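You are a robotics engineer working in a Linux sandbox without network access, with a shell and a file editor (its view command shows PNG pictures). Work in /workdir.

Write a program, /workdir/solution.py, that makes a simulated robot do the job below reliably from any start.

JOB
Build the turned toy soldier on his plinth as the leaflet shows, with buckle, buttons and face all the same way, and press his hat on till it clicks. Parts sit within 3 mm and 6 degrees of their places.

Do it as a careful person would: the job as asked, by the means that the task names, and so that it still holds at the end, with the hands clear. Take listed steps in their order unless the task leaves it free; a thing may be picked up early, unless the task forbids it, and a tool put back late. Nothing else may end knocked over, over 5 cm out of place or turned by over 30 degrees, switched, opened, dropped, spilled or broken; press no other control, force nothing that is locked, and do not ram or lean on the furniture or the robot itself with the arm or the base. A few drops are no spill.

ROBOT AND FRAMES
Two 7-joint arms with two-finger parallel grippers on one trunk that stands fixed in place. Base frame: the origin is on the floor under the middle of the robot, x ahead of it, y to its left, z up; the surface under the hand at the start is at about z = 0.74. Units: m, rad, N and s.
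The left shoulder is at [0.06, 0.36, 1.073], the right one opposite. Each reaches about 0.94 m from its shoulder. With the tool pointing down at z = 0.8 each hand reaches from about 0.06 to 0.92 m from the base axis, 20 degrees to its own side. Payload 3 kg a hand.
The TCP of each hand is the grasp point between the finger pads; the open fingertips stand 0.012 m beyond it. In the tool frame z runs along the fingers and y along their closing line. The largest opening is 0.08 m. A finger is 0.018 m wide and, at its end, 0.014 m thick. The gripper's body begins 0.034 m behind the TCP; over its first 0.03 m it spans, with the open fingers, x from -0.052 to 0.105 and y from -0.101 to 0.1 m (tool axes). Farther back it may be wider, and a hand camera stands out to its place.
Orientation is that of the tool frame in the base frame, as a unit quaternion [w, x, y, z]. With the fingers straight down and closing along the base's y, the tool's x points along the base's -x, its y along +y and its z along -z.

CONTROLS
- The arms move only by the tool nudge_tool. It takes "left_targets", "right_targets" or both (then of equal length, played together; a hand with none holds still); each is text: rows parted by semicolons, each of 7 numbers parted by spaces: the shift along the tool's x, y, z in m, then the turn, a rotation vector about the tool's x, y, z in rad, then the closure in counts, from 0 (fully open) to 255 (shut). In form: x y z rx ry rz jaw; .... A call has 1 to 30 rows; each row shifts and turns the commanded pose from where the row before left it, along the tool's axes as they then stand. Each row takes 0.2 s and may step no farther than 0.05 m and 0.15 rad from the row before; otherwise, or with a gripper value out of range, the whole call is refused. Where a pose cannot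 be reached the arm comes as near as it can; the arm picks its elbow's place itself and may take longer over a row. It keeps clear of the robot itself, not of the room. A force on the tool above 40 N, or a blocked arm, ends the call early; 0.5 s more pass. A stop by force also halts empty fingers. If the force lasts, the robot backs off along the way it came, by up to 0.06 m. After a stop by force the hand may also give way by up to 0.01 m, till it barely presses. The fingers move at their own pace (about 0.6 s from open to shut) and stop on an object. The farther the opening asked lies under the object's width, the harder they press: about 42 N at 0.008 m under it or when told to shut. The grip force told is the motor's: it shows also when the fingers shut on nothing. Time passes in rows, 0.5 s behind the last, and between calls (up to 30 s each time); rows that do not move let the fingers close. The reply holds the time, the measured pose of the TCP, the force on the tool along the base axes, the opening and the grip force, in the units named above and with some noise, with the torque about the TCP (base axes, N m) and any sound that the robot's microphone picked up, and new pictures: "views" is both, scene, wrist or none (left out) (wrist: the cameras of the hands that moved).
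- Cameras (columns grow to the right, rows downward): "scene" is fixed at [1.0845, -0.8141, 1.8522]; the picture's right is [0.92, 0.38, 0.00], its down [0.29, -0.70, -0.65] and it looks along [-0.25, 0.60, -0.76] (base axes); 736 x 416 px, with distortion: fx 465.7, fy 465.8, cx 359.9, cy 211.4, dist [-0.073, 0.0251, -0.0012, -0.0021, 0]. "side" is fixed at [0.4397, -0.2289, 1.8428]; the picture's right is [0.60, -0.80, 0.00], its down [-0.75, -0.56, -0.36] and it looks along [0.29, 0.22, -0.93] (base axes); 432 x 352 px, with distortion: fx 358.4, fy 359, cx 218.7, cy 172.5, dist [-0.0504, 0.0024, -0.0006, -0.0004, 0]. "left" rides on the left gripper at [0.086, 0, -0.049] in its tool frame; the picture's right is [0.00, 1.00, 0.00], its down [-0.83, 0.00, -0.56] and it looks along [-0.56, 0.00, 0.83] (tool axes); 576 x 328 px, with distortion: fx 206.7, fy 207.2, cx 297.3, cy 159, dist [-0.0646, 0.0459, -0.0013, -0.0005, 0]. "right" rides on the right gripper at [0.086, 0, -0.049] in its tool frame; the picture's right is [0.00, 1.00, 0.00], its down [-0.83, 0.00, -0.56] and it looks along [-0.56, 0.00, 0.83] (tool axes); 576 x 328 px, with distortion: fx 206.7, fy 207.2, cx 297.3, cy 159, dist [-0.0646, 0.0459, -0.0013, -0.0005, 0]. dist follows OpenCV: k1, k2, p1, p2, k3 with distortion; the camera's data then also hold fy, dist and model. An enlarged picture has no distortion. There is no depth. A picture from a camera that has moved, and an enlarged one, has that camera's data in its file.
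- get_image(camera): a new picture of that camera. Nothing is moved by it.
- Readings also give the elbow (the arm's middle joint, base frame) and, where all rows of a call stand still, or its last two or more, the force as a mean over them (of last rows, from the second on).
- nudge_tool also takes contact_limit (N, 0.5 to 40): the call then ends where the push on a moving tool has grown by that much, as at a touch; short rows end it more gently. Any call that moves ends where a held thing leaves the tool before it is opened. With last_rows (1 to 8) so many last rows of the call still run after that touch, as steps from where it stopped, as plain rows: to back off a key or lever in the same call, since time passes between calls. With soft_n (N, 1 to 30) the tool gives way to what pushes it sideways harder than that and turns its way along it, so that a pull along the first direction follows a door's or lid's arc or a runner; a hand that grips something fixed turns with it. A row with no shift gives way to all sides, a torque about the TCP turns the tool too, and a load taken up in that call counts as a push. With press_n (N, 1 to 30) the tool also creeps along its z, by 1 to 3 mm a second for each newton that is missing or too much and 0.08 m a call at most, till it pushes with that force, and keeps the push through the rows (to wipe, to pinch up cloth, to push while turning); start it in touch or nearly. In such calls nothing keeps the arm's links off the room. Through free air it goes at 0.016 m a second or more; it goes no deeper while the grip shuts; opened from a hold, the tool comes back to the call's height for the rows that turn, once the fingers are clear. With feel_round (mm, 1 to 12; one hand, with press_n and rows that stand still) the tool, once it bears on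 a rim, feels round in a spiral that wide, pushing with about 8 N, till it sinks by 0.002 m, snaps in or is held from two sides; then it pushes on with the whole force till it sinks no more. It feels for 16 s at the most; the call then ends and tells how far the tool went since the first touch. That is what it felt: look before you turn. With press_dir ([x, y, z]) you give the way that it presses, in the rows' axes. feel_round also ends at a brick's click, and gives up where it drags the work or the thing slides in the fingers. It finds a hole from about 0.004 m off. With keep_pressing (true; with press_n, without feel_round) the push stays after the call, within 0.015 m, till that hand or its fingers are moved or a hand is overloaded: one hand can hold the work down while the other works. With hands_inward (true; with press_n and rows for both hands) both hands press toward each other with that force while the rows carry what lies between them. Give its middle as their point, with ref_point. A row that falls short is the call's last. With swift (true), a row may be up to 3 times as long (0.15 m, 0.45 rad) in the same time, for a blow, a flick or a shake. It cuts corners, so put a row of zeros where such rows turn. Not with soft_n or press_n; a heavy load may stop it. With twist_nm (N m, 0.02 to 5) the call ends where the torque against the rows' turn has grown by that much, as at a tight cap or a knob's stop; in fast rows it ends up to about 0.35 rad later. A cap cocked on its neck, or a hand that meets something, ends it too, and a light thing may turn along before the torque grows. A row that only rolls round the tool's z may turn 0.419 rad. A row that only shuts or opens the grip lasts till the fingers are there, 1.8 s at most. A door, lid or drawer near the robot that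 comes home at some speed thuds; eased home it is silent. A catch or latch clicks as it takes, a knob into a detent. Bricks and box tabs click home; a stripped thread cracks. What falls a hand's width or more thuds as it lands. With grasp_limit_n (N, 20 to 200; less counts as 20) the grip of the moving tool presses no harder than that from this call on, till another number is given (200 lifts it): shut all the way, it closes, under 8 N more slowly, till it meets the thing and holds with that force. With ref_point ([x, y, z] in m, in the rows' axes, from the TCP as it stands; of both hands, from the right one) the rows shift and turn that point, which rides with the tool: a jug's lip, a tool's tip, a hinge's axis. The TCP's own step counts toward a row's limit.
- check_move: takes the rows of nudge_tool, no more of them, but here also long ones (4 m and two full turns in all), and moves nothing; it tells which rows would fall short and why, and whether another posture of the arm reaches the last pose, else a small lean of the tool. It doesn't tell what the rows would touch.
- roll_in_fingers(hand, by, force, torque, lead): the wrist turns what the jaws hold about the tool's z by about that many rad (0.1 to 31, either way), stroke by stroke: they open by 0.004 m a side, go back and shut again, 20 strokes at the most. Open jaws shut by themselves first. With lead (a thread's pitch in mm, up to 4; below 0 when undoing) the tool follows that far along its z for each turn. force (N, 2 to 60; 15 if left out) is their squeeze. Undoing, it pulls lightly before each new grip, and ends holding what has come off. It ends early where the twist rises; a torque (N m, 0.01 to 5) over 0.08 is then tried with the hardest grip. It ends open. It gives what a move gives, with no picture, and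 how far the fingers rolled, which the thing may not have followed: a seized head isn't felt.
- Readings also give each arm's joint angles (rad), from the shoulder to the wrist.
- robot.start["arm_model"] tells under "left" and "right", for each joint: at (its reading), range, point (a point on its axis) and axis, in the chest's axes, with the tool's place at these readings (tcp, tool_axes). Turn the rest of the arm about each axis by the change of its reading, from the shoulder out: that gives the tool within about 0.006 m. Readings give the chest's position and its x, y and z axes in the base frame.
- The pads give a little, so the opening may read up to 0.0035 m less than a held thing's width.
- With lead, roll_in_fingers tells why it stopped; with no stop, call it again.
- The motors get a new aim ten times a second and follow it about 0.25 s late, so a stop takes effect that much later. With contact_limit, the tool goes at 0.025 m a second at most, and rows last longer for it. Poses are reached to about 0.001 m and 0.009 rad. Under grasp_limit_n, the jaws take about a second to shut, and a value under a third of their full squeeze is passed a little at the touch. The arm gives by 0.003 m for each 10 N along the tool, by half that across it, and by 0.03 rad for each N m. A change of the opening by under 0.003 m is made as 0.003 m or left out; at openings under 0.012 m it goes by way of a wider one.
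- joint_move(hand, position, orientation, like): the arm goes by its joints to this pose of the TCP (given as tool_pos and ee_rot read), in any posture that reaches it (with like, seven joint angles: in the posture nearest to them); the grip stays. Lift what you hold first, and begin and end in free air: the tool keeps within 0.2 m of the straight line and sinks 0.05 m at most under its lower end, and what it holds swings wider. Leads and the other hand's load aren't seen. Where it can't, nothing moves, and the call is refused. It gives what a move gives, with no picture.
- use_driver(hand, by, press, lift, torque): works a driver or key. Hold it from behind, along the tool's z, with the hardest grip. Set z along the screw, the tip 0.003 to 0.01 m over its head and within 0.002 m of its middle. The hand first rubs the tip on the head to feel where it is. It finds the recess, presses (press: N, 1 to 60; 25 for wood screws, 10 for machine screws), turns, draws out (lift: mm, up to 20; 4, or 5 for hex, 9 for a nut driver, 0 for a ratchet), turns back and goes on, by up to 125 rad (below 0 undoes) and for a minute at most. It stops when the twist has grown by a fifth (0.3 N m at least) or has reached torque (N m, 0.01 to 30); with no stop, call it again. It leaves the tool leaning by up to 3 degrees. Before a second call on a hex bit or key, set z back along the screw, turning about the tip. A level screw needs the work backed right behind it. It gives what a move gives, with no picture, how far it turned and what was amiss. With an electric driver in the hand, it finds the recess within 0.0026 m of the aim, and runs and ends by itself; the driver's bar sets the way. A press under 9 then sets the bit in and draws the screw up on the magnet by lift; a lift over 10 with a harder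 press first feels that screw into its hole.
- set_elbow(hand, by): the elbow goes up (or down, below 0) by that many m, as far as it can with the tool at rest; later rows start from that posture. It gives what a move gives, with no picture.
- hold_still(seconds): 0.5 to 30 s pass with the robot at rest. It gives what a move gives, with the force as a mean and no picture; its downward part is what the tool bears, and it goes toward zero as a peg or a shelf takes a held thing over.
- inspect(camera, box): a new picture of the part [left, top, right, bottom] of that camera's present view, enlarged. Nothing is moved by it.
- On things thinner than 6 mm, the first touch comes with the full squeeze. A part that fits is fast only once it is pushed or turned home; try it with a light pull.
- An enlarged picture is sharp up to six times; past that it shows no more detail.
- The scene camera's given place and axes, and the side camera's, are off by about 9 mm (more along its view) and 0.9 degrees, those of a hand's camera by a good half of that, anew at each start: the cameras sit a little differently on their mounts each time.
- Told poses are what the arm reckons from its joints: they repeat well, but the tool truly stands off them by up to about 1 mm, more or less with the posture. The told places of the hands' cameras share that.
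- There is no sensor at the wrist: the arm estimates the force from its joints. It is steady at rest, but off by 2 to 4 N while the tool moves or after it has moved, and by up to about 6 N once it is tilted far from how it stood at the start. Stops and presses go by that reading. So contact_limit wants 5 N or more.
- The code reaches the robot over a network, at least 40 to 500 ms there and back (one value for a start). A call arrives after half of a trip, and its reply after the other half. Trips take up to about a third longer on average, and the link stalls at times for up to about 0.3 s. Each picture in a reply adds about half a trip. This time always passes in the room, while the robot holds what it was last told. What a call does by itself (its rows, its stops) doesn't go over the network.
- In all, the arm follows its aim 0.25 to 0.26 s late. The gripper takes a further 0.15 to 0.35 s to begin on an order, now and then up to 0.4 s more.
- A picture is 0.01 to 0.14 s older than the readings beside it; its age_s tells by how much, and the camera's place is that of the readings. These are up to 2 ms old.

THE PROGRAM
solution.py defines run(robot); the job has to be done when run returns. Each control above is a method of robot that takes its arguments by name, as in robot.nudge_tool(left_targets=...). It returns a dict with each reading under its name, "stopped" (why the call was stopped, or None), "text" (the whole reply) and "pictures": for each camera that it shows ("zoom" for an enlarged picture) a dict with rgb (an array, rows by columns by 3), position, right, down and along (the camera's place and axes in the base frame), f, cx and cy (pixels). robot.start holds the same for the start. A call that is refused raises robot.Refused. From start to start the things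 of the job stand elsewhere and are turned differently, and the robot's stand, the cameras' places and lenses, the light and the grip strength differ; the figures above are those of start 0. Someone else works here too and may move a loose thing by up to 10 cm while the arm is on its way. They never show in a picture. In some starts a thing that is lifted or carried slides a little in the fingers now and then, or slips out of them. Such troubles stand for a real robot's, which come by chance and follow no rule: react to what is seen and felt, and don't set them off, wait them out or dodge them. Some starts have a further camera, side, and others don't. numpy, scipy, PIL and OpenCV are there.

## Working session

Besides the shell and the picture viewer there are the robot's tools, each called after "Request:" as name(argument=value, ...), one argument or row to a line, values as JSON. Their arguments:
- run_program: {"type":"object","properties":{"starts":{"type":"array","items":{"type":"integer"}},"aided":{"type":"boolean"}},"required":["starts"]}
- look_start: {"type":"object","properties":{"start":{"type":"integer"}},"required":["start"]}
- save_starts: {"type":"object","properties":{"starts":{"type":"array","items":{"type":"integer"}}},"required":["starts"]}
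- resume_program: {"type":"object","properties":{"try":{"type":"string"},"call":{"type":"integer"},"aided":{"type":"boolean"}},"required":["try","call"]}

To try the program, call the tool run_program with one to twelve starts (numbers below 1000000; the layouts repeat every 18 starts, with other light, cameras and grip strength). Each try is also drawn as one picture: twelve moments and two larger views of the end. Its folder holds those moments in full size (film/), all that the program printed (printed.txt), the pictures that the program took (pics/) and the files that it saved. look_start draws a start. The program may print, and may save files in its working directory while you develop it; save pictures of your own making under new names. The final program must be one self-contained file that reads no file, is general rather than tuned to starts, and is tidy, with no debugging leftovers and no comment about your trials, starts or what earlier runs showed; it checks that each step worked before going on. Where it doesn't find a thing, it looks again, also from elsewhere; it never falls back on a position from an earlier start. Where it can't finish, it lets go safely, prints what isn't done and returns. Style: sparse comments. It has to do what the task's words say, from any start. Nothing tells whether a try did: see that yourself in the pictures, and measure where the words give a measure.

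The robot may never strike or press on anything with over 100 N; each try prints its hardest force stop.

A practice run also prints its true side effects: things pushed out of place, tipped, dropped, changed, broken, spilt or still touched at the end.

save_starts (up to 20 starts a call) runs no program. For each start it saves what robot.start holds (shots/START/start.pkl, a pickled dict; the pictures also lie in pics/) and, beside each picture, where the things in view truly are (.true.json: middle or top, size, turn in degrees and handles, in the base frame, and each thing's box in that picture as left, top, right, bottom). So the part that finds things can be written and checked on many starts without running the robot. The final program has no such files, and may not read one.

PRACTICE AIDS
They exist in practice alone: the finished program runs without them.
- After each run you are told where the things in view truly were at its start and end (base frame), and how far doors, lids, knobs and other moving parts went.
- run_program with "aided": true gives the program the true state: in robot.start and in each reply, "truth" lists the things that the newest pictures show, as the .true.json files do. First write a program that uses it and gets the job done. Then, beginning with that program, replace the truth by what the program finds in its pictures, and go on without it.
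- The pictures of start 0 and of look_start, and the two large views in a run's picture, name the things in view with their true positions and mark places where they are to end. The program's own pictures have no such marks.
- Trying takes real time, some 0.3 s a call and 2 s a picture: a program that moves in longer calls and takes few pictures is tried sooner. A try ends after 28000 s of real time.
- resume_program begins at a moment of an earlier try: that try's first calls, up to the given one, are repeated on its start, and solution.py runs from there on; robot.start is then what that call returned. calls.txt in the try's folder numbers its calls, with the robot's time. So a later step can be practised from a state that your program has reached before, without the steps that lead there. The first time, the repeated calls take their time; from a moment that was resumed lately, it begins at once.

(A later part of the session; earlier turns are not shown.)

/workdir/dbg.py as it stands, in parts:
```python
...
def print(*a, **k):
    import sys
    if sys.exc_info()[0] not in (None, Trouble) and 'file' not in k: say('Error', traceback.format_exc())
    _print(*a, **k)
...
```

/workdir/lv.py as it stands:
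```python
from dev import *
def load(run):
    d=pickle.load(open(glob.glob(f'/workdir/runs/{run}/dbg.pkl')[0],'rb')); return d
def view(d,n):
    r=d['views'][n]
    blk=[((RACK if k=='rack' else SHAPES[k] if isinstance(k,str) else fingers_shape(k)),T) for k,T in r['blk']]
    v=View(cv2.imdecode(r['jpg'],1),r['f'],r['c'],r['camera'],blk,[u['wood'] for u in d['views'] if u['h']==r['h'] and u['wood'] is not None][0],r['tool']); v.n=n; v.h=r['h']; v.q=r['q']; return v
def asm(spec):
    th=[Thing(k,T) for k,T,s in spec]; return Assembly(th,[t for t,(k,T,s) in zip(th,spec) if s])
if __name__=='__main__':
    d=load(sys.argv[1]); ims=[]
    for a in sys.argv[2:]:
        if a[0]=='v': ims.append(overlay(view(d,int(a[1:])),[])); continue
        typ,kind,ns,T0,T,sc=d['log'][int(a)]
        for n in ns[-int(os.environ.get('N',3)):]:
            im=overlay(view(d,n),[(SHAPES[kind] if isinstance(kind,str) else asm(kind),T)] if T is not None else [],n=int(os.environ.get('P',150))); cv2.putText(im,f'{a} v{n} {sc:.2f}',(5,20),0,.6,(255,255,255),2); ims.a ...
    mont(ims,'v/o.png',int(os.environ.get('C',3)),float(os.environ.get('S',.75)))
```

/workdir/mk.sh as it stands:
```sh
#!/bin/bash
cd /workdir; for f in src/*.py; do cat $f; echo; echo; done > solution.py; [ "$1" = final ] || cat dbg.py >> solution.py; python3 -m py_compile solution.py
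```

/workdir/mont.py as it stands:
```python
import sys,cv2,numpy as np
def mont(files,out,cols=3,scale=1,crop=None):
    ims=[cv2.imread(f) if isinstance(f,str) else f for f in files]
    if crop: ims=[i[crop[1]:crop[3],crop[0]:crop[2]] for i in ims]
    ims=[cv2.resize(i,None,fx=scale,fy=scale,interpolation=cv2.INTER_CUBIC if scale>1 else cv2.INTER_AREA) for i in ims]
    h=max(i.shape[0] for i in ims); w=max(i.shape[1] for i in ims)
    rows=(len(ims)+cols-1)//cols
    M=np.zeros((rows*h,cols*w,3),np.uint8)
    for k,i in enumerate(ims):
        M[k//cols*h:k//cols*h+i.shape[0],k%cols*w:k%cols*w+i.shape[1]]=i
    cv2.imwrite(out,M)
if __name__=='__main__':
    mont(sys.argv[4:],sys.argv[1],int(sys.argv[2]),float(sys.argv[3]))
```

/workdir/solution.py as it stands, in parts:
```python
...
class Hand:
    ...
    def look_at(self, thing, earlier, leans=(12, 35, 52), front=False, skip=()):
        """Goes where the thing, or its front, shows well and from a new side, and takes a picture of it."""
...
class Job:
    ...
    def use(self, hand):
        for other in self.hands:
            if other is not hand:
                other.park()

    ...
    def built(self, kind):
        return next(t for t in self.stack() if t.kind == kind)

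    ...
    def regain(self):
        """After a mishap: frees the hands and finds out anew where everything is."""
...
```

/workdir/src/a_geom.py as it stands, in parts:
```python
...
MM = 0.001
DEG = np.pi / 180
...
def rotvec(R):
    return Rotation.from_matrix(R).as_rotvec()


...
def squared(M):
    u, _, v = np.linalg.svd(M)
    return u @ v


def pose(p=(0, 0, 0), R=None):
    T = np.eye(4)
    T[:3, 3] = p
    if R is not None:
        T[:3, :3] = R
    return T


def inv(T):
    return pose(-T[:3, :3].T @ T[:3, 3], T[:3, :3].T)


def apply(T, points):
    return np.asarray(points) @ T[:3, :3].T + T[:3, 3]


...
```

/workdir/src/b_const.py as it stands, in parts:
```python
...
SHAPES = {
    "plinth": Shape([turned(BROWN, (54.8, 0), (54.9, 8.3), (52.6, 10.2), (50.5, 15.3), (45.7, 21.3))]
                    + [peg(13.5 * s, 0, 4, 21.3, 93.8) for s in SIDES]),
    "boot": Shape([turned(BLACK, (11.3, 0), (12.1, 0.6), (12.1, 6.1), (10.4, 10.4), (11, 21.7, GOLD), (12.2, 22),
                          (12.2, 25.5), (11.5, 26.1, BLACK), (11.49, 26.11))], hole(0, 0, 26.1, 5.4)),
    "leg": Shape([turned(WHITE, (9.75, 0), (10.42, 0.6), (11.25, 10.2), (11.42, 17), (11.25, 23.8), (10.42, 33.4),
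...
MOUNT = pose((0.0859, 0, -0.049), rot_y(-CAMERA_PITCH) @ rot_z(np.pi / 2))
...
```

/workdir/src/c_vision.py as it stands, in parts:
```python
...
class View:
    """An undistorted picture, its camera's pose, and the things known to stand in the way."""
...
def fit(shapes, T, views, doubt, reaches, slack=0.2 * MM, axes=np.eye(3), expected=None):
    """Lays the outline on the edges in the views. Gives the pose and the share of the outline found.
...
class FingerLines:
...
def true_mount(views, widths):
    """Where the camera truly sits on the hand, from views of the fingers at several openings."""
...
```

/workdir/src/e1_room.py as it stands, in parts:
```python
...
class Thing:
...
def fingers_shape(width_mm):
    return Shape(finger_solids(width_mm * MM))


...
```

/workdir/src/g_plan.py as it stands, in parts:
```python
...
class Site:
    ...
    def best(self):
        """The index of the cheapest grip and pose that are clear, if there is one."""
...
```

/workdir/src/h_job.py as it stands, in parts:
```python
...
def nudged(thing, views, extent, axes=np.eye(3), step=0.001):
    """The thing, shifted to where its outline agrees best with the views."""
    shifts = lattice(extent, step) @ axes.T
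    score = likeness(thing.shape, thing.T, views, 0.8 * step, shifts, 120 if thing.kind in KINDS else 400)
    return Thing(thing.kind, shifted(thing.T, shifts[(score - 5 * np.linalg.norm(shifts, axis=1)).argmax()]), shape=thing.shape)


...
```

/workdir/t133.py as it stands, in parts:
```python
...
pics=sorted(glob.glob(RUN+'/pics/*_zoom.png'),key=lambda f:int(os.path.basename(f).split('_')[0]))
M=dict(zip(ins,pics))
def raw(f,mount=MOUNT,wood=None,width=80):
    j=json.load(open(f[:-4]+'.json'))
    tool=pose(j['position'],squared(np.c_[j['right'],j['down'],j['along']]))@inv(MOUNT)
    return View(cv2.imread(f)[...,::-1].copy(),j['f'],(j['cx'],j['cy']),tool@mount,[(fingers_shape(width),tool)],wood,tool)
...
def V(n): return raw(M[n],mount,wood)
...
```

```bash
cd /workdir && cat > t_depth.py <<'E'
from lv import *
from multiprocessing import Pool
def one(f):
    run=f.split('/')[-2]; d=load(run); out={'left':[],'right':[]}
    for typ,kind,ns,T0,T,sc in d['log']:
        if typ=='pin' and len(ns)>=2 and sc>.4 and kind in ('skirt','chest','yoke','head','hat','brim','belt'):
            for n in ns:
                v=view(d,n); sh=SHAPES[kind]
                U,s=fit([sh],T,[v],[.01,.01,.01,.01,.01,.03],np.array([1.5,1,.6,.4])*MM,.01*MM)
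                if s>.6: out[v.h].append((apply(U,sh.middle)-apply(T,sh.middle))@v.camera[:3,:3]*1e3)
    rows=[]
    for h,m in zip(out,d['mounts']):
        if out[h]: rows.append((run,h,(inv(MOUNT)@m)[:3,3]*1e3,rotvec((inv(MOUNT)@m)[:3,:3])/DEG,np.median(out[h],0),np.std(out[h],0)[2],len(out[h])))
    return rows
if __name__=='__main__':
    with Pool(2) as p: rows=sum(p.map(one,sorted(glob.glob('/workdir/runs/03[23]_start*/dbg.pkl'))),[])
    for r in sorted(rows,key=lambda r:r[2][2]): print(r[0],r[1][0],r[2].round(1),r[3].round(2),'err',r[4].round(2),round(r[5],1),r[6])
E
time python3 t_depth.py
```

```text
033_start110 r [  5.2  -2.3 -11.5] [-0.41 -0.23 -0.62] err [0.03 0.12 0.16] 0.2 11
033_start118 l [  2.5  -1.9 -10.8] [-0.87  0.24  0.31] err [-0.06  0.01  0.06] 0.2 14
033_start114 l [ 4.5  0.4 -8.2] [-0.31 -0.25  0.13] err [-0.05 -0.02  0.11] 0.2 14
032_start102 l [ 0.7 -4.2 -7.8] [-0.41 -0.08  0.24] err [0.   0.03 0.4 ] 0.3 16
032_start109 r [ 1.8  2.1 -7.7] [-0.43  0.2  -0.06] err [0.04 0.07 0.11] 0.2 11
033_start118 r [-3.  -3.7 -7.2] [ 0.13 -0.24 -0.12] err [-0.11  0.15  0.16] 0.1 11
032_start100 l [-5.1 -2.  -6.6] [-0.4   0.33 -0.18] err [0.08 0.09 0.22] 0.2 14
033_start113 l [ 1.6 -0.4 -6.4] [-0.33 -0.11 -0.3 ] err [0.04 0.17 0.26] 0.2 22
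033_start116 l [ 4.6 -5.5 -5.7] [-0.22  0.24  0.1 ] err [0.09 0.01 0.01] 0.2 14
033_start111 l [ 1.  -8.9 -5.2] [-0.19 -0.2  -0.39] err [-0.1   0.23  0.42] 0.2 16
032_start103 r [ 2.4 -2.2 -5.1] [-0.6   0.45 -0.4 ] err [-0.05  0.29  0.38] 0.2 9
033_start113 r [-1.8 -2.3 -4.6] [-0.4  -0.1   0.22] err [-0.   -0.06 -0.07] 0.1 9
033_start115 l [ 4.7  0.1 -4.4] [-0.65  0.14  0.03] err [-0.08  0.19  0.37] 0.3 14
032_start102 r [ 6.8  0.  -4.3] [-0.1   0.69 -0.16] err [-0.11  0.11  0.13] 0.2 9
032_start104 r [ 3.4 -1.9 -3.9] [-0.15  0.03  0.02] err [-0.11  0.12  0.26] 0.2 11
032_start105 r [ 1.4 -3.1 -3.2] [-0.3  -0.11 -0.09] err [-0.19  0.14  0.23] 0.2 11
032_start101 r [-3.1  2.6 -3.1] [-0.19 -0.14 -0.11] err [-0.13  0.03  0.11] 0.1 9
032_start103 l [-0.8 -0.5 -2.5] [ 0.16  0.51 -0.58] err [0.03 0.04 0.06] 0.2 16
033_start119 l [-2.  -8.7 -1.3] [-0.79 -0.67 -0.19] err [0.04 0.07 0.32] 0.3 19
033_start115 r [ 3.9 -1.   0.4] [-1.13  0.18  0.03] err [-0.13  0.12  0.33] 0.1 9
033_start114 r [ 2.7 -5.1  0.9] [-0.44  0.01  0.32] err [-0.09  0.2   0.32] 0.2 9
033_start119 r [-3.  -0.3  1.9] [-0.49  0.46  0.27] err [0.08 0.11 0.16] 0.2 19
032_start107 l [-1.7 -9.4  2.9] [-0.06 -0.23 -0.15] err [-0.02  0.22  0.45] 0.2 16
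032_start101 l [-1.5  3.2  4.2] [0.36 0.39 0.08] err [-0.13  0.08  0.27] 0.2 19
032_start109 l [-0.2 -0.7  4.7] [-0.14 -0.18 -0.19] err [-0.05  0.02  0.06] 0.3 21
032_start107 r [-2.3 -1.6  4.9] [-0.17  0.42 -0.55] err [-0.11  0.07  0.26] 0.2 9
033_start111 r [6.2 0.8 5.1] [-0.28 -0.24  0.25] err [-0.21  0.14  0.36] 0.1 9
032_start105 l [-1.2 -0.9  6.8] [-0.23 -0.15 -0.19] err [-0.1   0.15  0.23] 0.2 20
033_start117 l [7.2 3.4 7.5] [-0.09 -0.38 -0.05] err [0.19 0.1  0.23] 0.2 14
033_start116 r [-0.8 -1.8  7.9] [-0.59 -0.01 -0.32] err [0.07 0.16 0.34] 0.2 11
032_start108 r [ 2.7 -2.5  8.2] [-0.16  0.54  0.28] err [-0.05  0.21  0.29] 0.1 9
033_start117 r [0.1 0.7 8.3] [-0.52  0.23 -0.15] err [0.2  0.18 0.32] 0.2 14
032_start108 l [-4.5 -1.7  9.2] [-1.09 -0.5  -0.3 ] err [-0.39  0.05  0.17] 0.2 16
032_start104 l [-2.  -6.4 10.1] [-0.93 -0.05  0.06] err [0.02 0.24 0.48] 0.4 17
032_start100 r [ 0.9 -3.2 10.2] [-0.23 -0.07 -0.09] err [0.08 0.11 0.14] 0.1 9
033_start112 l [ 3.1  2.3 13.1] [0.13 0.14 0.71] err [0.03 0.12 0.26] 0.2 14
032_start106 l [ 3.4  2.6 13.7] [-0.22  0.63  0.15] err [0.12 0.06 0.27] 0.2 7
033_start112 r [-0.6  3.3 14.7] [0.03 0.21 0.42] err [0.08 0.12 0.18] 0.2 9
033_start110 l [ 1.4  1.9 17.2] [-0.81  0.33  0.2 ] err [-0.03  0.06  0.16] 0.3 18
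real	0m10.592s
user	0m18.704s
sys	0m0.393s
```

```bash
cd /workdir && cat > /tmp/e.py <<'E'
from t133 import *
def show(m): return ((inv(MOUNT)@m)[:3,3]*1e3).round(2), (rotvec((inv(MOUNT)@m)[:3,:3])/DEG).round(2)
vs=[raw(f) for f in pics[3:6]]
for w0 in (.015,.0155,.016,.0165,.017):
  for w1 in (.0795,.08,.081,.083):
    m,s=true_mount(vs,[w0,w1,w1]); print(w0,w1,*show(m),round(s,2))
for n in (463,507,513,553,558,569,574):
    v=V(n); u=View(v.rgb,v.f,v.centre,np.eye(4)); best=[]
    for w in ([.08] if n in (463,507,513) else np.arange(.018,.030,.0005)):
        T,s=fit([FingerLines(w)],inv(mount),[u],[.02]*3+[.002]*3,np.array([2,1.5,1,.6,.4,.3,.3])*MM,.02*MM); best.append((s,w,T))
    s,w,T=max(best,key=lambda b:b[0]); print(n,round(s,2),round(w*1e3,1),*show(inv(T)))
for f in pics[3:6]+[M[588]]: print(open(f[:-4]+'.json').read())
E
python3 - < /tmp/e.py
```

```text
0.015 0.0795 [  3.09  -3.61 -12.22] [ 0.32  1.23 -0.49] 0.75
0.015 0.08 [  6.92  -3.51 -12.44] [ 0.41 -0.24  0.27] 0.77
0.015 0.081 [  7.76  -3.76 -13.14] [ 0.45 -0.51  0.43] 0.71
0.015 0.083 [  9.91  -4.12 -14.6 ] [ 0.66 -1.19  0.89] 0.56
0.0155 0.0795 [  4.85  -3.43 -12.14] [ 0.38  0.55 -0.15] 0.95
0.0155 0.08 [  4.01  -3.55 -12.73] [ 0.46  0.88 -0.31] 0.78
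0.0155 0.081 [  3.06  -3.65 -13.77] [ 0.66  1.26 -0.51] 0.76
0.0155 0.083 [  8.39  -5.19 -14.66] [-0.   -0.72  0.49] 0.54
0.016 0.0795 [  4.97  -3.5  -12.2 ] [ 0.4   0.51 -0.1 ] 0.87
0.016 0.08 [  5.    -3.48 -12.75] [ 0.5   0.51 -0.11] 0.95
0.016 0.081 [  5.    -3.23 -13.84] [ 0.83  0.52 -0.11] 0.89
0.016 0.083 [  7.27  -5.37 -14.72] [-0.08 -0.33  0.24] 0.57
0.0165 0.0795 [  6.7   -3.16 -12.27] [ 0.53 -0.15  0.24] 0.75
0.0165 0.08 [  6.23  -3.35 -12.67] [0.54 0.03 0.13] 0.77
0.0165 0.081 [  4.89  -3.92 -13.56] [ 0.47  0.56 -0.15] 0.92
0.0165 0.083 [  5.08  -3.77 -15.47] [ 0.8   0.53 -0.09] 0.57
0.017 0.0795 [  7.73  -3.11 -12.2 ] [ 0.52 -0.52  0.46] 0.69
0.017 0.08 [  7.23  -3.45 -12.47] [ 0.44 -0.34  0.34] 0.74
0.017 0.081 [  6.54  -3.59 -13.47] [ 0.61 -0.05  0.2 ] 0.76
0.017 0.083 [  4.8   -5.32 -15.21] [ 0.02  0.7  -0.15] 0.71
463 0.94 80.0 [  4.96  -3.41 -12.63] [ 0.5   0.51 -0.11]
507 0.91 80.0 [  4.95  -3.59 -13.01] [ 0.51  0.48 -0.17]
513 0.95 80.0 [  5.05  -3.56 -13.14] [ 0.5   0.52 -0.09]
553 0.94 27.5 [  4.95  -3.36 -12.87] [ 0.55  0.52 -0.13]
558 0.93 19.5 [  4.96  -3.36 -12.79] [ 0.53  0.53 -0.1 ]
569 0.97 19.5 [  4.92  -3.26 -12.8 ] [ 0.57  0.53 -0.12]
574 0.98 19.5 [  4.94  -3.26 -12.78] [ 0.57  0.54 -0.1 ]
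{"position": [0.5501, -0.201, 1.0446], "right": [-0.0023, 1.0, -0.0004], "down": [0.9986, 0.0023, 0.0531], "along": [0.0531, -0.0002, -0.9986], "f": 527.2, "cx": 287.0, "cy": -112.4, "age_s": 0.029}
{"position": [0.5501, -0.2011, 1.0446], "right": [-0.0023, 1.0, -0.0005], "down": [0.9986, 0.0023, 0.0531], "along": [0.0531, -0.0004, -0.9986], "f": 523.0, "cx": -21.2, "cy": -108.9, "age_s": 0.033}
{"position": [0.5501, -0.2011, 1.0446], "right": [-0.0023, 1.0, -0.0005], "down": [0.9986, 0.0023, 0.053], "along": [0.053, -0.0004, -0.9986], "f": 523.0, "cx": 597.5, "cy": -108.9, "age_s": 0.034}
{"position": [0.5665, -0.1574, 0.8981], "right": [0.8667, 0.4989, 0.002], "down": [0.4073, -0.7099, 0.5747], "along": [0.2881, -0.4971, -0.8184], "f": 620.2, "cx": 293.3, "cy": 158.2, "age_s": 0.029}
```

Request:
save_starts(
  starts=[133,134,135,136,137,120,121,122,123,124,125,126,127,128,129,130,131,132],
)

```text
shots/133: start.pkl, pics/000_scene.true.json, pics/000_right.true.json, pics/000_left.true.json, pics/000_side.true.json
shots/134: start.pkl, pics/000_scene.true.json, pics/000_right.true.json, pics/000_left.true.json, pics/000_side.true.json
shots/135: start.pkl, pics/000_scene.true.json, pics/000_right.true.json, pics/000_left.true.json, pics/000_side.true.json
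shots/136: start.pkl, pics/000_scene.true.json, pics/000_right.true.json, pics/000_left.true.json, pics/000_side.true.json
shots/137: start.pkl, pics/000_scene.true.json, pics/000_right.true.json, pics/000_left.true.json, pics/000_side.true.json
shots/120: start.pkl, pics/000_scene.true.json, pics/000_right.true.json, pics/000_left.true.json, pics/000_side.true.json
shots/121: start.pkl, pics/000_scene.true.json, pics/000_right.true.json, pics/000_left.true.json, pics/000_side.true.json
shots/122: start.pkl, pics/000_scene.true.json, pics/000_right.true.json, pics/000_left.true.json, pics/000_side.true.json
shots/123: start.pkl, pics/000_scene.true.json, pics/000_right.true.json, pics/000_left.true.json, pics/000_side.true.json
shots/124: start.pkl, pics/000_scene.true.json, pics/000_right.true.json, pics/000_left.true.json, pics/000_side.true.json
shots/125: start.pkl, pics/000_scene.true.json, pics/000_right.true.json, pics/000_left.true.json, pics/000_side.true.json
shots/126: start.pkl, pics/000_scene.true.json, pics/000_right.true.json, pics/000_left.true.json, pics/000_side.true.json
shots/127: start.pkl, pics/000_scene.true.json, pics/000_right.true.json, pics/000_left.true.json, pics/000_side.true.json
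shots/128: start.pkl, pics/000_scene.true.json, pics/000_right.true.json, pics/000_left.true.json, pics/000_side.true.json
shots/129: start.pkl, pics/000_scene.true.json, pics/000_right.true.json, pics/000_left.true.json, pics/000_side.true.json
shots/130: start.pkl, pics/000_scene.true.json, pics/000_right.true.json, pics/000_left.true.json, pics/000_side.true.json
shots/131: start.pkl, pics/000_scene.true.json, pics/000_right.true.json, pics/000_left.true.json, pics/000_side.true.json
shots/132: start.pkl, pics/000_scene.true.json, pics/000_right.true.json, pics/000_left.true.json, pics/000_side.true.json
```

```bash
cd /workdir && cat > /tmp/e.py <<'E'
from dev import *
for s in sorted(int(os.path.basename(d)) for d in glob.glob('shots/*')):
    st=pickle.load(open(f'shots/{s}/start.pkl','rb')); row=[]
    for h in ('left','right'):
        w,x,y,z=st[h+'_ee_rot']; told=pose(st[h+'_tool_pos'],Rotation.from_quat([x,y,z,w]).as_matrix())
        p=st['pictures'][h]; cam=pose(p['position'],squared(np.c_[p['right'],p['down'],p['along']]))
        d=inv(MOUNT)@inv(told)@cam
        row+=[(d[:3,3]*1e3).round(1),(rotvec(d[:3,:3])/DEG).round(2),p['f']]
    print(s,*row)
E
python3 - < /tmp/e.py
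```

```text
0 [ 0.  -1.5  0.1] [-0.05 -0.    0.06] 206.7 [-0.9  0.3  0.2] [-0.01 -0.01  0.05] 206.7
1 [-0.8 -0.8  0.2] [ 0.01 -0.07  0.05] 206.7 [-0.3  1.   0.5] [ 0.02 -0.08  0.06] 206.7
2 [-0.1 -0.9 -0.3] [ 0.03 -0.02 -0.03] 206.7 [-1.4  0.1  0.3] [ 0.03 -0.   -0.04] 206.7
3 [-0.5 -0.8 -0.1] [ 0.02  0.07 -0.02] 206.7 [-0.4  0.4  0.3] [ 0.12 -0.02 -0.03] 206.7
4 [-0.9 -1.1 -0. ] [0.12 0.18 0.06] 206.7 [-0.8  0.5  0.6] [0.1  0.16 0.04] 206.7
5 [ 0.5 -0.7 -0.1] [ 0.19 -0.08 -0.04] 206.7 [-0.9 -0.5 -0.5] [ 0.14 -0.04 -0.05] 206.7
6 [-0.7 -0.7  1.9] [ 0.02 -0.03  0.05] 206.7 [-0.2  0.7  0.5] [ 0.08 -0.06  0.04] 206.7
7 [-1.  -0.5  0.6] [0.14 0.03 0.11] 206.7 [-0.3  1.   0.7] [0.08 0.04 0.07] 206.7
8 [-0.5  0.2  0.8] [ 0.   -0.09  0.01] 206.7 [0.9 0.2 3.5] [ 0.02 -0.11  0.01] 206.7
9 [-0.9 -0.1  0.4] [0.1  0.11 0.01] 206.7 [0.2 0.9 0.5] [0.11 0.09 0.05] 206.7
10 [-0.4 -0.7 -0.1] [-0.03  0.01  0.04] 206.7 [-0.9  0.2  0.1] [ 0.04 -0.02  0.02] 206.7
11 [0.7 0.4 0.7] [ 0.05 -0.07  0.03] 206.7 [ 0.7 -0.4 -0.7] [ 0.1  -0.07  0.03] 206.7
12 [-0.7 -0.5  0.5] [ 0.02  0.03 -0.01] 206.7 [0.8 0.4 0.1] [ 0.01 -0.02  0.04] 206.7
13 [0.7 0.1 0.4] [ 0.12  0.09 -0.08] 206.7 [-0.1 -1.1 -0.6] [ 0.14  0.1  -0.07] 206.7
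14 [-0.7  0.   0.5] [0.06 0.02 0.02] 206.7 [0.3 0.8 0.6] [ 0.03  0.08 -0.03] 206.7
15 [ 0.6 -0.7 -0.1] [ 0.15 -0.02  0.01] 206.7 [-0.3 -0.6 -0.3] [ 0.15 -0.08  0.05] 206.7
16 [-0.6  0.7  0.8] [ 0.12 -0.05 -0.04] 206.7 [0.8 0.4 0.3] [ 0.15 -0.07 -0.09] 206.7
17 [-0.8 -0.3  0.3] [-0.01  0.05  0.03] 206.7 [-0.5 -0.2  0.3] [0.05 0.01 0.04] 206.7
57 [-0.6 -1.   0.4] [0.08 0.12 0.04] 206.7 [-0.5  0.2  0.1] [0.1  0.08 0.06] 206.7
59 [-0.9 -0.8  0.4] [ 0.09 -0.07  0.11] 206.7 [-0.6  1.   0.5] [ 0.14 -0.06  0.03] 206.7
62 [-0.8 -0.   0.2] [ 0.06 -0.08 -0.06] 206.7 [0.3 0.7 0.6] [ 0.01 -0.08  0.02] 206.7
64 [-0.5 -0.6  0.5] [0.02 0.03 0.08] 206.7 [0.3 0.6 0.5] [ 0.04  0.02 -0.02] 206.7
78 [0.7 0.1 0.7] [ 0.14 -0.1   0.02] 206.7 [ 0.7 -0.7 -0.4] [ 0.08 -0.01  0.04] 206.7
120 [-0.4 -0.1  0.8] [ 0.08 -0.03  0.07] 206.7 [0.6 0.  0.3] [ 0.03  0.04 -0.  ] 206.7
121 [-0.6 -0.8  0.2] [ 0.1   0.13 -0.04] 206.7 [-0.5  0.5  0.3] [ 0.09  0.09 -0.1 ] 206.7
122 [-0.7 -1.   0. ] [-0.07  0.02  0.06] 206.7 [-1.   0.8  0.6] [-0.08  0.04  0.03] 206.7
123 [-0.2  0.3  0.7] [ 0.12  0.05 -0.06] 206.7 [ 1.  -0.   0.2] [ 0.17  0.06 -0.08] 206.7
124 [-0.1 -0.9 -0.4] [ 0.01  0.07 -0.05] 206.7 [-0.8 -0.3 -0. ] [-0.02  0.06  0.06] 206.7
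125 [ 1.2 -0.3  0.7] [-0.06  0.01  0.06] 206.7 [ 0.1 -0.8 -0.3] [-0.04  0.1   0.01] 206.7
126 [-0.1 -0.9 -0.5] [-0.02  0.05 -0.11] 206.7 [-1.  -0.3 -0.2] [ 0.02  0.04 -0.02] 206.7
127 [-0.  -0.9 -0.1] [ 0.06  0.15 -0.  ] 206.7 [-1.2 -0.4 -0. ] [0.08 0.16 0.01] 206.7
128 [ 0.9 -1.   0. ] [0.06 0.01 0.02] 206.7 [-0.6 -0.7 -0.4] [0.01 0.06 0.05] 206.7
129 [0.4 0.2 0.9] [0.11 0.02 0.06] 206.7 [ 1.  -0.6 -0.3] [0.08 0.02 0.09] 206.7
130 [0.7 0.5 0.9] [0.   0.06 0.11] 206.7 [ 0.9 -0.7 -0.4] [-0.03 -0.05  0.09] 206.7
131 [ 0.5 -0.4  0.1] [ 0.02 -0.07 -0.08] 206.7 [-0.7 -0.5 -0.1] [-0.06 -0.05 -0.02] 206.7
132 [-0.5  0.4  0.8] [0.17 0.08 0.  ] 206.7 [0.8 0.5 0.3] [ 0.21  0.04 -0.03] 206.7
133 [-0.4 -0.7 -0.1] [ 0.08 -0.01  0.01] 206.7 [-0.5 -0.1  5.4] [0.03 0.   0.08] 206.7
134 [ 0.9 -0.3  0.3] [ 0.09  0.04 -0.06] 206.7 [ 0.2 -0.9 -0.5] [ 0.09  0.03 -0.13] 206.7
135 [ 0.6 -0.7  0.2] [-0.09  0.05 -0.04] 206.7 [-0.4 -0.7 -0.6] [-0.05  0.06 -0.01] 206.7
136 [-0.2  0.3  1. ] [-0.08 -0.03  0.02] 206.7 [ 1.1 -0.  -0.1] [-0.   -0.01 -0.05] 206.7
137 [-0.8 -0.   0.6] [-0.04 -0.    0.18] 206.7 [0.3 0.8 0.4] [ 0.02 -0.01  0.12] 206.7
```

```bash
cd /workdir && cp solution.py bak/final034.py && ./mk.sh final && cat >> solution.py <<'E'
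import pickle
REC=[]
_pic=Hand.picture
def picture(self, window=None, skip=()):
    v=_pic(self, window, skip); v.h=self.name
    REC.append(dict(h=self.name,told=self.told,tool=v.tool,q=self.q,aim=self.aim,rgb=v.rgb,f=v.f,c=v.centre,camera=v.camera,wood=v.wood))
    return v
Hand.picture=picture
def run(robot):
    job=Job(robot)
    job.regain()
    pl=job.built('plinth')
    for hand in job.hands:
        job.use(hand); views=[]
        for k in range(6):
            views.append(hand.look_at(pl,views,(12,35,52,70)))
    pickle.dump(dict(rec=REC,mounts=[h.mount for h in job.hands],plinth=pl.T),open('rec.pkl','wb'))
E
python3 -c "import solution"
```

```text
(no output)
```

Request:
run_program(
  starts=[133,8,6,125],
  aided=true,
)

```text
start 133: the program ran to its end; ended at 180 s after 94 calls; force stops 0; side effects: none; picture: runs/037_start133/film.png
truly, at the start (base frame, m): dowelled plinth middle [0.672, -0.037, 0.787], turned -156.0 degrees; boot middle [0.575, 0.382, 0.753], turned 3.0 degrees; trouser leg middle [0.644, 0.297, 0.766], turned -121.0 degrees; boot middle [0.757, 0.414, 0.751], turned 167.0 degrees; trouser leg middle [0.752, 0.309, 0.766], turned -108.0 degrees; coat skirt middle [0.607, 0.217, 0.767], turned -168.0 degrees; belt middle [0.682, 0.396, 0.752], turned -82.0 degrees; buttoned chest middle [0.85, 0.11, 0.771], turned -140.0 degrees; shoulder yoke middle [0.863, 0.301, 0.76], turned -178.0 degrees; arm middle [0.908, -0.303, 0.748], turned 140.0 degrees; arm middle [0.828, -0.185, 0.757], turned -71.0 degrees; painted head middle [0.609, -0.226, 0.774], turned -123.0 degrees; hat brim middle [0.665, -0.393, 0.759], turned -90.0 degrees; plume middle [0.801, -0.461, 0.759], turned 161.0 degrees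; tall hat middle [0.778, -0.362, 0.766], turned 97.0 degrees; soldier head board middle [0.74, -0.308, 0.758], turned -90.0 degrees
truly, at the end (base frame, m): dowelled plinth middle [0.672, -0.037, 0.787], turned -156.0 degrees; boot middle [0.575, 0.382, 0.753], turned 3.0 degrees; trouser leg middle [0.644, 0.297, 0.766], turned -121.0 degrees; boot middle [0.757, 0.414, 0.751], turned 167.0 degrees; trouser leg middle [0.752, 0.309, 0.766], turned -108.0 degrees; coat skirt middle [0.607, 0.217, 0.767], turned -168.0 degrees; belt middle [0.682, 0.396, 0.752], turned -82.0 degrees; buttoned chest middle [0.85, 0.11, 0.771], turned -140.0 degrees; shoulder yoke middle [0.863, 0.301, 0.76], turned -178.0 degrees; arm middle [0.908, -0.303, 0.748], turned 140.0 degrees; arm middle [0.828, -0.185, 0.757], turned -71.0 degrees; painted head middle [0.609, -0.226, 0.774], turned -123.0 degrees; hat brim middle [0.665, -0.393, 0.759], turned -90.0 degrees; plume middle [0.801, -0.461, 0.759], turned 161.0 degrees; tall hat middle [0.778, -0.362, 0.766], turned 97.0 degrees; soldier body board middle [0.747, 0.26, 0.744], turned -94.0 degrees

start 8: the program ran to its end; ended at 165 s after 99 calls; force stops 0; side effects: none; picture: runs/037_start8/film.png
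truly, at the start (base frame, m): dowelled plinth middle [0.646, 0.037, 0.787], turned 161.0 degrees; boot middle [0.567, 0.331, 0.753], turned 170.0 degrees; trouser leg middle [0.627, 0.475, 0.757], turned 178.0 degrees; boot middle [0.78, 0.455, 0.751], turned -178.0 degrees; trouser leg middle [0.747, 0.453, 0.751], turned -2.0 degrees; coat skirt middle [0.758, 0.189, 0.768], turned 19.0 degrees; belt middle [0.646, 0.313, 0.753], turned 140.0 degrees; buttoned chest middle [0.857, 0.16, 0.772], turned 67.0 degrees; shoulder yoke middle [0.865, 0.413, 0.76], turned -177.0 degrees; arm middle [0.882, -0.217, 0.754], turned 105.0 degrees; arm middle [0.887, -0.35, 0.756], turned -57.0 degrees; painted head middle [0.675, -0.189, 0.774], turned -170.0 degrees; hat brim middle [0.684, -0.38, 0.759], turned -78.0 degrees; plume middle [0.73, -0.268, 0.768], turned -149.0 degrees; tall hat middle [0.654, -0.312, 0.766], turned 7.0 degrees; soldier body board middle [0.761, 0.301, 0.744], turned -93.0 degrees
truly, at the end (base frame, m): dowelled plinth middle [0.646, 0.037, 0.787], turned 161.0 degrees; boot middle [0.567, 0.331, 0.753], turned 170.0 degrees; trouser leg middle [0.627, 0.475, 0.757], turned 178.0 degrees; boot middle [0.78, 0.455, 0.751], turned -178.0 degrees; trouser leg middle [0.747, 0.453, 0.751], turned -2.0 degrees; coat skirt middle [0.758, 0.189, 0.768], turned 19.0 degrees; belt middle [0.646, 0.313, 0.753], turned 140.0 degrees; buttoned chest middle [0.857, 0.16, 0.772], turned 67.0 degrees; shoulder yoke middle [0.865, 0.413, 0.76], turned -177.0 degrees; arm middle [0.882, -0.217, 0.754], turned 105.0 degrees; arm middle [0.887, -0.35, 0.756], turned -57.0 degrees; painted head middle [0.675, -0.189, 0.774], turned -170.0 degrees; hat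 brim middle [0.684, -0.38, 0.759], turned -78.0 degrees; plume middle [0.73, -0.268, 0.768], turned -149.0 degrees; tall hat middle [0.654, -0.312, 0.766], turned 7.0 degrees; soldier body board middle [0.761, 0.301, 0.744], turned -93.0 degrees

start 6: the program ran to its end; ended at 151 s after 94 calls; force stops 0; side effects: none; picture: runs/037_start6/film.png
truly, at the start (base frame, m): dowelled plinth middle [0.73, -0.081, 0.787], turned 126.0 degrees; boot middle [0.577, 0.147, 0.751], turned 94.0 degrees; trouser leg middle [0.774, 0.28, 0.766], turned 35.0 degrees; boot middle [0.645, 0.356, 0.753], turned -74.0 degrees; trouser leg middle [0.859, 0.244, 0.766], turned 1.0 degrees; coat skirt middle [0.652, 0.083, 0.768], turned -60.0 degrees; belt middle [0.743, 0.359, 0.744], turned 114.0 degrees; buttoned chest middle [0.862, 0.057, 0.77], turned -111.0 degrees; shoulder yoke middle [0.869, 0.341, 0.758], turned 94.0 degrees; arm middle [0.785, -0.256, 0.758], turned -150.0 degrees; arm middle [0.873, -0.246, 0.758], turned -178.0 degrees; painted head middle [0.686, -0.314, 0.774], turned -88.0 degrees; hat brim middle [0.683, -0.437, 0.759], turned -86.0 degrees; plume middle [0.709, -0.511, 0.759], turned -72.0 degrees; tall hat middle [0.755, -0.395, 0.766], turned 136.0 degrees; soldier body board middle [0.74, 0.203, 0.744], turned -90.0 degrees
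truly, at the end (base frame, m): dowelled plinth middle [0.73, -0.081, 0.787], turned 126.0 degrees; boot middle [0.577, 0.147, 0.751], turned 94.0 degrees; trouser leg middle [0.774, 0.28, 0.766], turned 35.0 degrees; boot middle [0.645, 0.356, 0.753], turned -74.0 degrees; trouser leg middle [0.859, 0.244, 0.766], turned 1.0 degrees; coat skirt middle [0.652, 0.083, 0.768], turned -60.0 degrees; belt middle [0.743, 0.359, 0.744], turned 114.0 degrees; buttoned chest middle [0.862, 0.057, 0.77], turned -111.0 degrees; shoulder yoke middle [0.869, 0.341, 0.758], turned 94.0 degrees; arm middle [0.785, -0.256, 0.758], turned -150.0 degrees; arm middle [0.873, -0.246, 0.758], turned -178.0 degrees; painted head middle [0.686, -0.314, 0.774], turned -88.0 degrees; hat brim middle [0.683, -0.437, 0.759], turned -86.0 degrees; plume middle [0.709, -0.511, 0.759], turned -72.0 degrees; tall hat middle [0.755, -0.395, 0.766], turned 136.0 degrees; soldier body board middle [0.74, 0.203, 0.744], turned -90.0 degrees

start 125: the program ran to its end; ended at 163 s after 98 calls; force stops 0; side effects: none; picture: runs/037_start125/film.png
truly, at the start (base frame, m): dowelled plinth middle [0.715, 0.008, 0.787], turned 101.0 degrees; boot middle [0.579, 0.307, 0.753], turned 98.0 degrees; trouser leg middle [0.842, 0.505, 0.757], turned -32.0 degrees; boot middle [0.72, 0.445, 0.762], turned -128.0 degrees; trouser leg middle [0.828, 0.416, 0.766], turned -92.0 degrees; coat skirt middle [0.741, 0.294, 0.768], turned 55.0 degrees; belt middle [0.645, 0.498, 0.749], turned -152.0 degrees; buttoned chest middle [0.83, 0.246, 0.774], turned -141.0 degrees; shoulder yoke middle [0.861, 0.364, 0.76], turned 5.0 degrees; arm middle [0.809, -0.168, 0.758], turned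 -31.0 degrees; arm middle [0.819, -0.109, 0.758], turned -78.0 degrees; painted head middle [0.577, -0.328, 0.765], turned -128.0 degrees; hat brim middle [0.682, -0.321, 0.759], turned -88.0 degrees; plume middle [0.721, -0.256, 0.768], turned 166.0 degrees; tall hat middle [0.791, -0.356, 0.766], turned -117.0 degrees; soldier head board middle [0.754, -0.234, 0.758], turned -88.0 degrees
truly, at the end (base frame, m): dowelled plinth middle [0.715, 0.008, 0.787], turned 101.0 degrees; boot middle [0.579, 0.307, 0.753], turned 98.0 degrees; trouser leg middle [0.842, 0.505, 0.757], turned -32.0 degrees; boot middle [0.72, 0.445, 0.762], turned -128.0 degrees; trouser leg middle [0.828, 0.416, 0.766], turned -92.0 degrees; coat skirt middle [0.741, 0.294, 0.768], turned 55.0 degrees; belt middle [0.645, 0.498, 0.749], turned -152.0 degrees; buttoned chest middle [0.83, 0.246, 0.774], turned -141.0 degrees; shoulder yoke middle [0.861, 0.364, 0.76], turned 5.0 degrees; arm middle [0.809, -0.168, 0.758], turned -31.0 degrees; arm middle [0.819, -0.109, 0.758], turned -78.0 degrees; painted head middle [0.577, -0.328, 0.765], turned -128.0 degrees; hat brim middle [0.682, -0.321, 0.759], turned -88.0 degrees; plume middle [0.721, -0.256, 0.768], turned 166.0 degrees; tall hat middle [0.791, -0.356, 0.766], turned -117.0 degrees; soldier body board middle [0.745, 0.35, 0.744], turned -91.0 degrees
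```

```bash
cd /workdir && cp bak/final034.py solution.py && cat > /tmp/e.py <<'E'
from dev import *
for s in (133,8,6,125):
    d=pickle.load(open(f'runs/037_start{s}/rec.pkl','rb'))
    for h,m in zip(('left','right'),d['mounts']):
        R=[r for r in d['rec'] if r['h']==h]
        A=[];b=[]
        for r in R:
            cam=(r['tool']@MOUNT)[:3,:3]
            A.append(np.c_[np.eye(3),cam]); b.append(r['tool'][:3,3]-r['told'][:3,3])
        A=np.concatenate(A); b=np.concatenate(b)*1e3
        x=np.linalg.lstsq(A,b,rcond=None)[0]; res=(b-A@x).reshape(-1,3)
        print(s,h,'mount',((inv(MOUNT)@m)[:3,3]*1e3).round(1),'world',x[:3].round(2),'cam',x[3:].round(2),'rms',res.std(0).round(2))
        if s in (133,125) and h=='right':
            last=None
            for r in R:
                o=(r['tool'][:3,3]-r['told'][:3,3])*1e3
                if last is None or np.abs(r['q']-last).max()>.01: print('    ',r['told'][:3,3].round(2),(r['tool']@MOUNT)[:3,2].round(2),o.round(2),(rotvec(r['tool'][:3,:3]@r['told'][:3,:3].T)/DEG).round(2))
                last=r['q']
E
python3 - < /tmp/e.py
```

```text
133 left mount [ 1.  -0.3 -0.1] world [-0.66 -0.48 -0.25] cam [-0.03 -0.28  0.19] rms [0.17 0.14 0.17]
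133 right mount [  5.   -3.5 -12.6] world [ 0.43 -0.76  0.14] cam [-0.03 -0.3   5.29] rms [0.08 0.15 0.18]
     [ 0.6  -0.2   0.96] [ 0.05 -0.   -1.  ] [ 0.45 -0.74 -4.9 ] [-0.03 -0.01  0.05]
     [ 0.67 -0.11  1.07] [ 0.45 -0.   -0.89] [ 2.6  -1.09 -4.78] [-0.04  0.05 -0.01]
     [ 0.67 -0.33  1.07] [ 0.45 -0.   -0.89] [ 2.51 -0.74 -4.88] [-0.05  0.05 -0.07]
     [ 0.65 -0.04  0.91] [ 0.57 -0.   -0.82] [ 3.25 -0.91 -4.62] [-0.07  0.03  0.02]
     [ 0.69 -0.04  0.9 ] [-0.5   0.28 -0.82] [-2.1   0.64 -4.29] [-0.04  0.03 -0.07]
     [0.7  0.01 0.89] [-0.4  -0.68 -0.62] [-1.54 -4.1  -3.19] [-0.01  0.    0.01]
     [ 0.68 -0.12  0.87] [-0.    0.94 -0.34] [ 0.6   4.06 -2.14] [-0.01 -0.   -0.01]
     [ 0.68 -0.06  0.9 ] [-0.    0.57 -0.82] [ 0.28  2.13 -4.37] [-0.11  0.01 -0.04]
     [0.64 0.   0.89] [ 0.4  -0.68 -0.62] [ 2.42 -4.32 -3.05] [-0.08  0.09 -0.05]
8 left mount [1.  3.  9.5] world [ 0.84 -0.58 -0.5 ] cam [-0.13 -0.2  -0.02] rms [0.12 0.12 0.09]
8 right mount [ -0.5   0.2 -12.8] world [0.63 0.81 0.13] cam [ 0.06 -0.24  3.47] rms [0.14 0.12 0.18]
6 left mount [ -0.2  -3.3 -12.9] world [-0.25 -0.75 -0.5 ] cam [-0.08 -0.22  1.68] rms [0.18 0.11 0.08]
6 right mount [4.1 1.9 3. ] world [ 0.79 -0.41 -0.01] cam [ 0.06 -0.05  0.05] rms [0.13 0.18 0.16]
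125 left mount [-3.  -6.7 -1.6] world [ 0.23  0.85 -0.24] cam [ 0.01 -0.19 -0.02] rms [0.08 0.06 0.15]
125 right mount [-0.7  0.6 14.4] world [-0.97  0.22  0.08] cam [ 0.07 -0.14  0.07] rms [0.17 0.2  0.12]
     [ 0.6  -0.2   0.96] [ 0.05  0.   -1.  ] [-1.06  0.44 -0.26] [-0.03  0.03  0.02]
     [ 0.65 -0.11  1.08] [ 0.46  0.   -0.89] [-1.41  0.51  0.03] [ 0.04 -0.03 -0.  ]
     [ 0.65 -0.33  1.08] [ 0.46  0.   -0.89] [-0.98  0.   -0.03] [ 0.03 -0.06 -0.  ]
     [0.68 0.01 0.92] [ 0.58  0.   -0.82] [-1.18  0.52 -0.11] [-0.03 -0.05 -0.01]
     [ 0.75 -0.01  0.92] [-0.5   0.29 -0.82] [-0.79  0.11 -0.22] [ 0.04 -0.12  0.09]
     [ 0.72 -0.1   0.87] [-0.    0.94 -0.34] [-1.1   0.32  0.1 ] [-0.07 -0.03 -0.05]
     [0.74 0.05 0.92] [-0.29 -0.5  -0.82] [-0.71  0.25 -0.01] [0.11 0.   0.02]
     [ 0.72 -0.03  0.92] [-0.    0.57 -0.82] [-0.91  0.23  0.03] [-0.11 -0.04  0.02]
     [0.68 0.08 0.9 ] [ 0.39 -0.68 -0.62] [-0.81  0.18  0.16] [ 0.1 -0.  -0.1]
```

```bash
cd /workdir && cat > /tmp/e.py <<'E'
from dev import *
for s in (133,8,6,125):
    d=pickle.load(open(f'runs/037_start{s}/rec.pkl','rb'))
    for h,m in zip(('left','right'),d['mounts']):
        R=[r for r in d['rec'] if r['h']==h]
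        A=np.concatenate([np.c_[np.eye(3),(r['tool']@MOUNT)[:3,2]] for r in R]); b=np.concatenate([r['tool'][:3,3]-r['told'][:3,3] for r in R])
        x=np.linalg.lstsq(A,b,rcond=None)[0]
        sh=SHAPES['plinth']; P=[];D=[]
        for r in R[-6:]:
            v=View(r['rgb'],r['f'],r['c'],r['camera'],[(fingers_shape(80),r['tool'])],r['wood'])
            g=nudged(Thing('plinth',d['plinth']),[v],(.005,.005,.005))
            T,sc=fit([sh],g.T,[v],[.01,.01,.01,.003,.003,.03],np.array([3,2,1.5,1,.6,.4])*MM,.01*MM)
            P.append(apply(T,sh.middle)); D.append(v.camera[:3,2])
        A=np.concatenate([np.c_[np.eye(3),a] for a in D]); y=np.linalg.lstsq(A,np.concatenate(P),rcond=None)[0]
        print(s,h,'told shift',(x[3]*1e3).round(2),'seen shift',(y[3]*1e3).round(2),'plinth',(y[:3]*1e3).round(1),'rms',((np.concatenate(P)-A@y).std()*1e3).round(2),round(sc,2))
E
python3 - < /tmp/e.py
```

```text
133 left told shift -0.11 seen shift 0.08 plinth [671.4 -37.1 788.1] rms 0.25 0.65
133 right told shift 4.99 seen shift 5.41 plinth [673.1 -37.7 788.8] rms 0.34 0.71
8 left told shift -0.24 seen shift 0.2 plinth [646.9  36.7 787.4] rms 0.11 0.78
8 right told shift 3.2 seen shift 3.09 plinth [647.1  37.9 788.1] rms 0.26 0.8
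6 left told shift 1.45 seen shift 1.16 plinth [730.5 -81.4 787.5] rms 0.19 0.76
6 right told shift -0.0 seen shift 0.09 plinth [731.2 -81.4 787.9] rms 0.11 0.78
125 left told shift -0.24 seen shift 0.83 plinth [714.1   8.6 787.5] rms 0.23 0.58
125 right told shift -0.09 seen shift 0.54 plinth [713.8   9.1 788.8] rms 0.28 0.54
```

```bash
cd /workdir && cat ed.py && cat > /tmp/e.py <<'E'
from dev import *
for prior in ([.15,.15,.5,.5,.5,0,0],[.3,.3,1.5,1.5,1.5,0,0]):
  print(prior)
  for s in (133,8,6,125):
    d=pickle.load(open(f'runs/037_start{s}/rec.pkl','rb'))
    for h in ('left','right'):
        rows=np.diag(prior); out=[]
        for r in [r for r in d['rec'] if r['h']==h]:
            cam=r['tool']@MOUNT
            rows=np.r_[rows,np.c_[np.eye(3),cam[:3,:3],r['tool'][:3,3]-r['told'][:3,3]]]
            out.append(np.linalg.lstsq(rows[:,:6],rows[:,6])[0][5]*1e3)
        print(s,h[0],np.array(out).round(1))
E
python3 - < /tmp/e.py
```

```text
import sys
def sub(p,a,b,n=1):
    p='/workdir/'+(p if p.endswith('.py') else [f for f in __import__('glob').glob('src/'+p+'*.py')][0]); s=open(p).read()
    assert s.count(a)>=1,('missing',p,a); assert n==0 or s.count(a)==n,('count',s.count(a),a)
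    open(p,'w').write(s.replace(a,b))

def cut(p,a,b,new):
    import glob
    f=glob.glob('/workdir/src/'+p+'*.py')[0]; s=open(f).read(); assert s.count(a)==1,(a,s.count(a)); i=s.index(a); j=s.index(b,i) if b else len(s)
    open(f,'w').write(s[:i]+new+s[j:])
[0.15, 0.15, 0.5, 0.5, 0.5, 0, 0]
133 l [0.4 0.4 0.4 0.1 0.1 0.  0.1 0.2 0.3 0.3 0.3 0.3 0.4 0.2 0.2 0.2 0.2]
133 r [4.9 4.9 4.9 5.  5.  5.  5.  5.  5.  4.9 4.9 5.  5.2 5.2 5.2 5.2 5.3]
8 l [0.6 0.6 0.6 0.3 0.2 0.2 0.2 0.2 0.2 0.2 0.2 0.1 0.1 0.2 0.  0.  0. ]
8 r [3.2 3.2 3.2 3.4 3.4 3.5 3.4 3.4 3.4 3.4 3.4 3.4 3.4 3.3 3.4 3.4 3.4]
6 l [2.2 2.2 2.2 1.6 1.4 1.3 1.4 1.4 1.5 1.5 1.5 1.6 1.6 1.7 1.8 1.7 1.7]
6 r [0.4 0.4 0.4 0.5 0.6 0.6 0.6 0.6 0.5 0.5 0.5 0.5 0.1 0.1 0.1 0.  0. ]
125 l [ 0.3  0.3  0.3  0.2  0.1  0.1  0.1  0.1  0.1  0.1  0.1  0.  -0.1 -0.1 -0.  -0.  -0. ]
125 r [ 0.3  0.2  0.2 -0.2 -0.3 -0.4 -0.3 -0.2 -0.1 -0.1 -0.1 -0.1 -0.2 -0.  -0.  -0.   0. ]
[0.3, 0.3, 1.5, 1.5, 1.5, 0, 0]
133 l [0.4 0.4 0.4 0.4 0.4 0.4 0.5 0.5 0.5 0.5 0.5 0.4 0.4 0.3 0.3 0.3 0.3]
133 r [4.9 4.9 4.9 5.  5.1 5.1 5.1 5.1 5.1 5.1 5.2 5.2 5.2 5.1 5.1 5.2 5.2]
8 l [0.6 0.6 0.6 0.5 0.5 0.5 0.5 0.5 0.5 0.5 0.5 0.4 0.3 0.3 0.2 0.2 0.2]
8 r [3.1 3.1 3.1 3.2 3.3 3.3 3.4 3.4 3.4 3.4 3.4 3.4 3.3 3.3 3.4 3.4 3.4]
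6 l [2.2 2.2 2.2 2.1 2.1 2.  2.  2.1 2.1 2.1 2.1 2.1 2.  1.9 1.9 1.9 1.9]
6 r [0.4 0.4 0.4 0.4 0.4 0.4 0.3 0.3 0.3 0.3 0.3 0.3 0.1 0.1 0.1 0.  0. ]
125 l [0.3 0.3 0.3 0.3 0.3 0.3 0.3 0.2 0.2 0.2 0.2 0.2 0.1 0.1 0.  0.  0.1]
125 r [ 0.3  0.2  0.2  0.1 -0.  -0.  -0.  -0.   0.   0.   0.   0.  -0.1 -0.  -0.  -0.   0. ]
```

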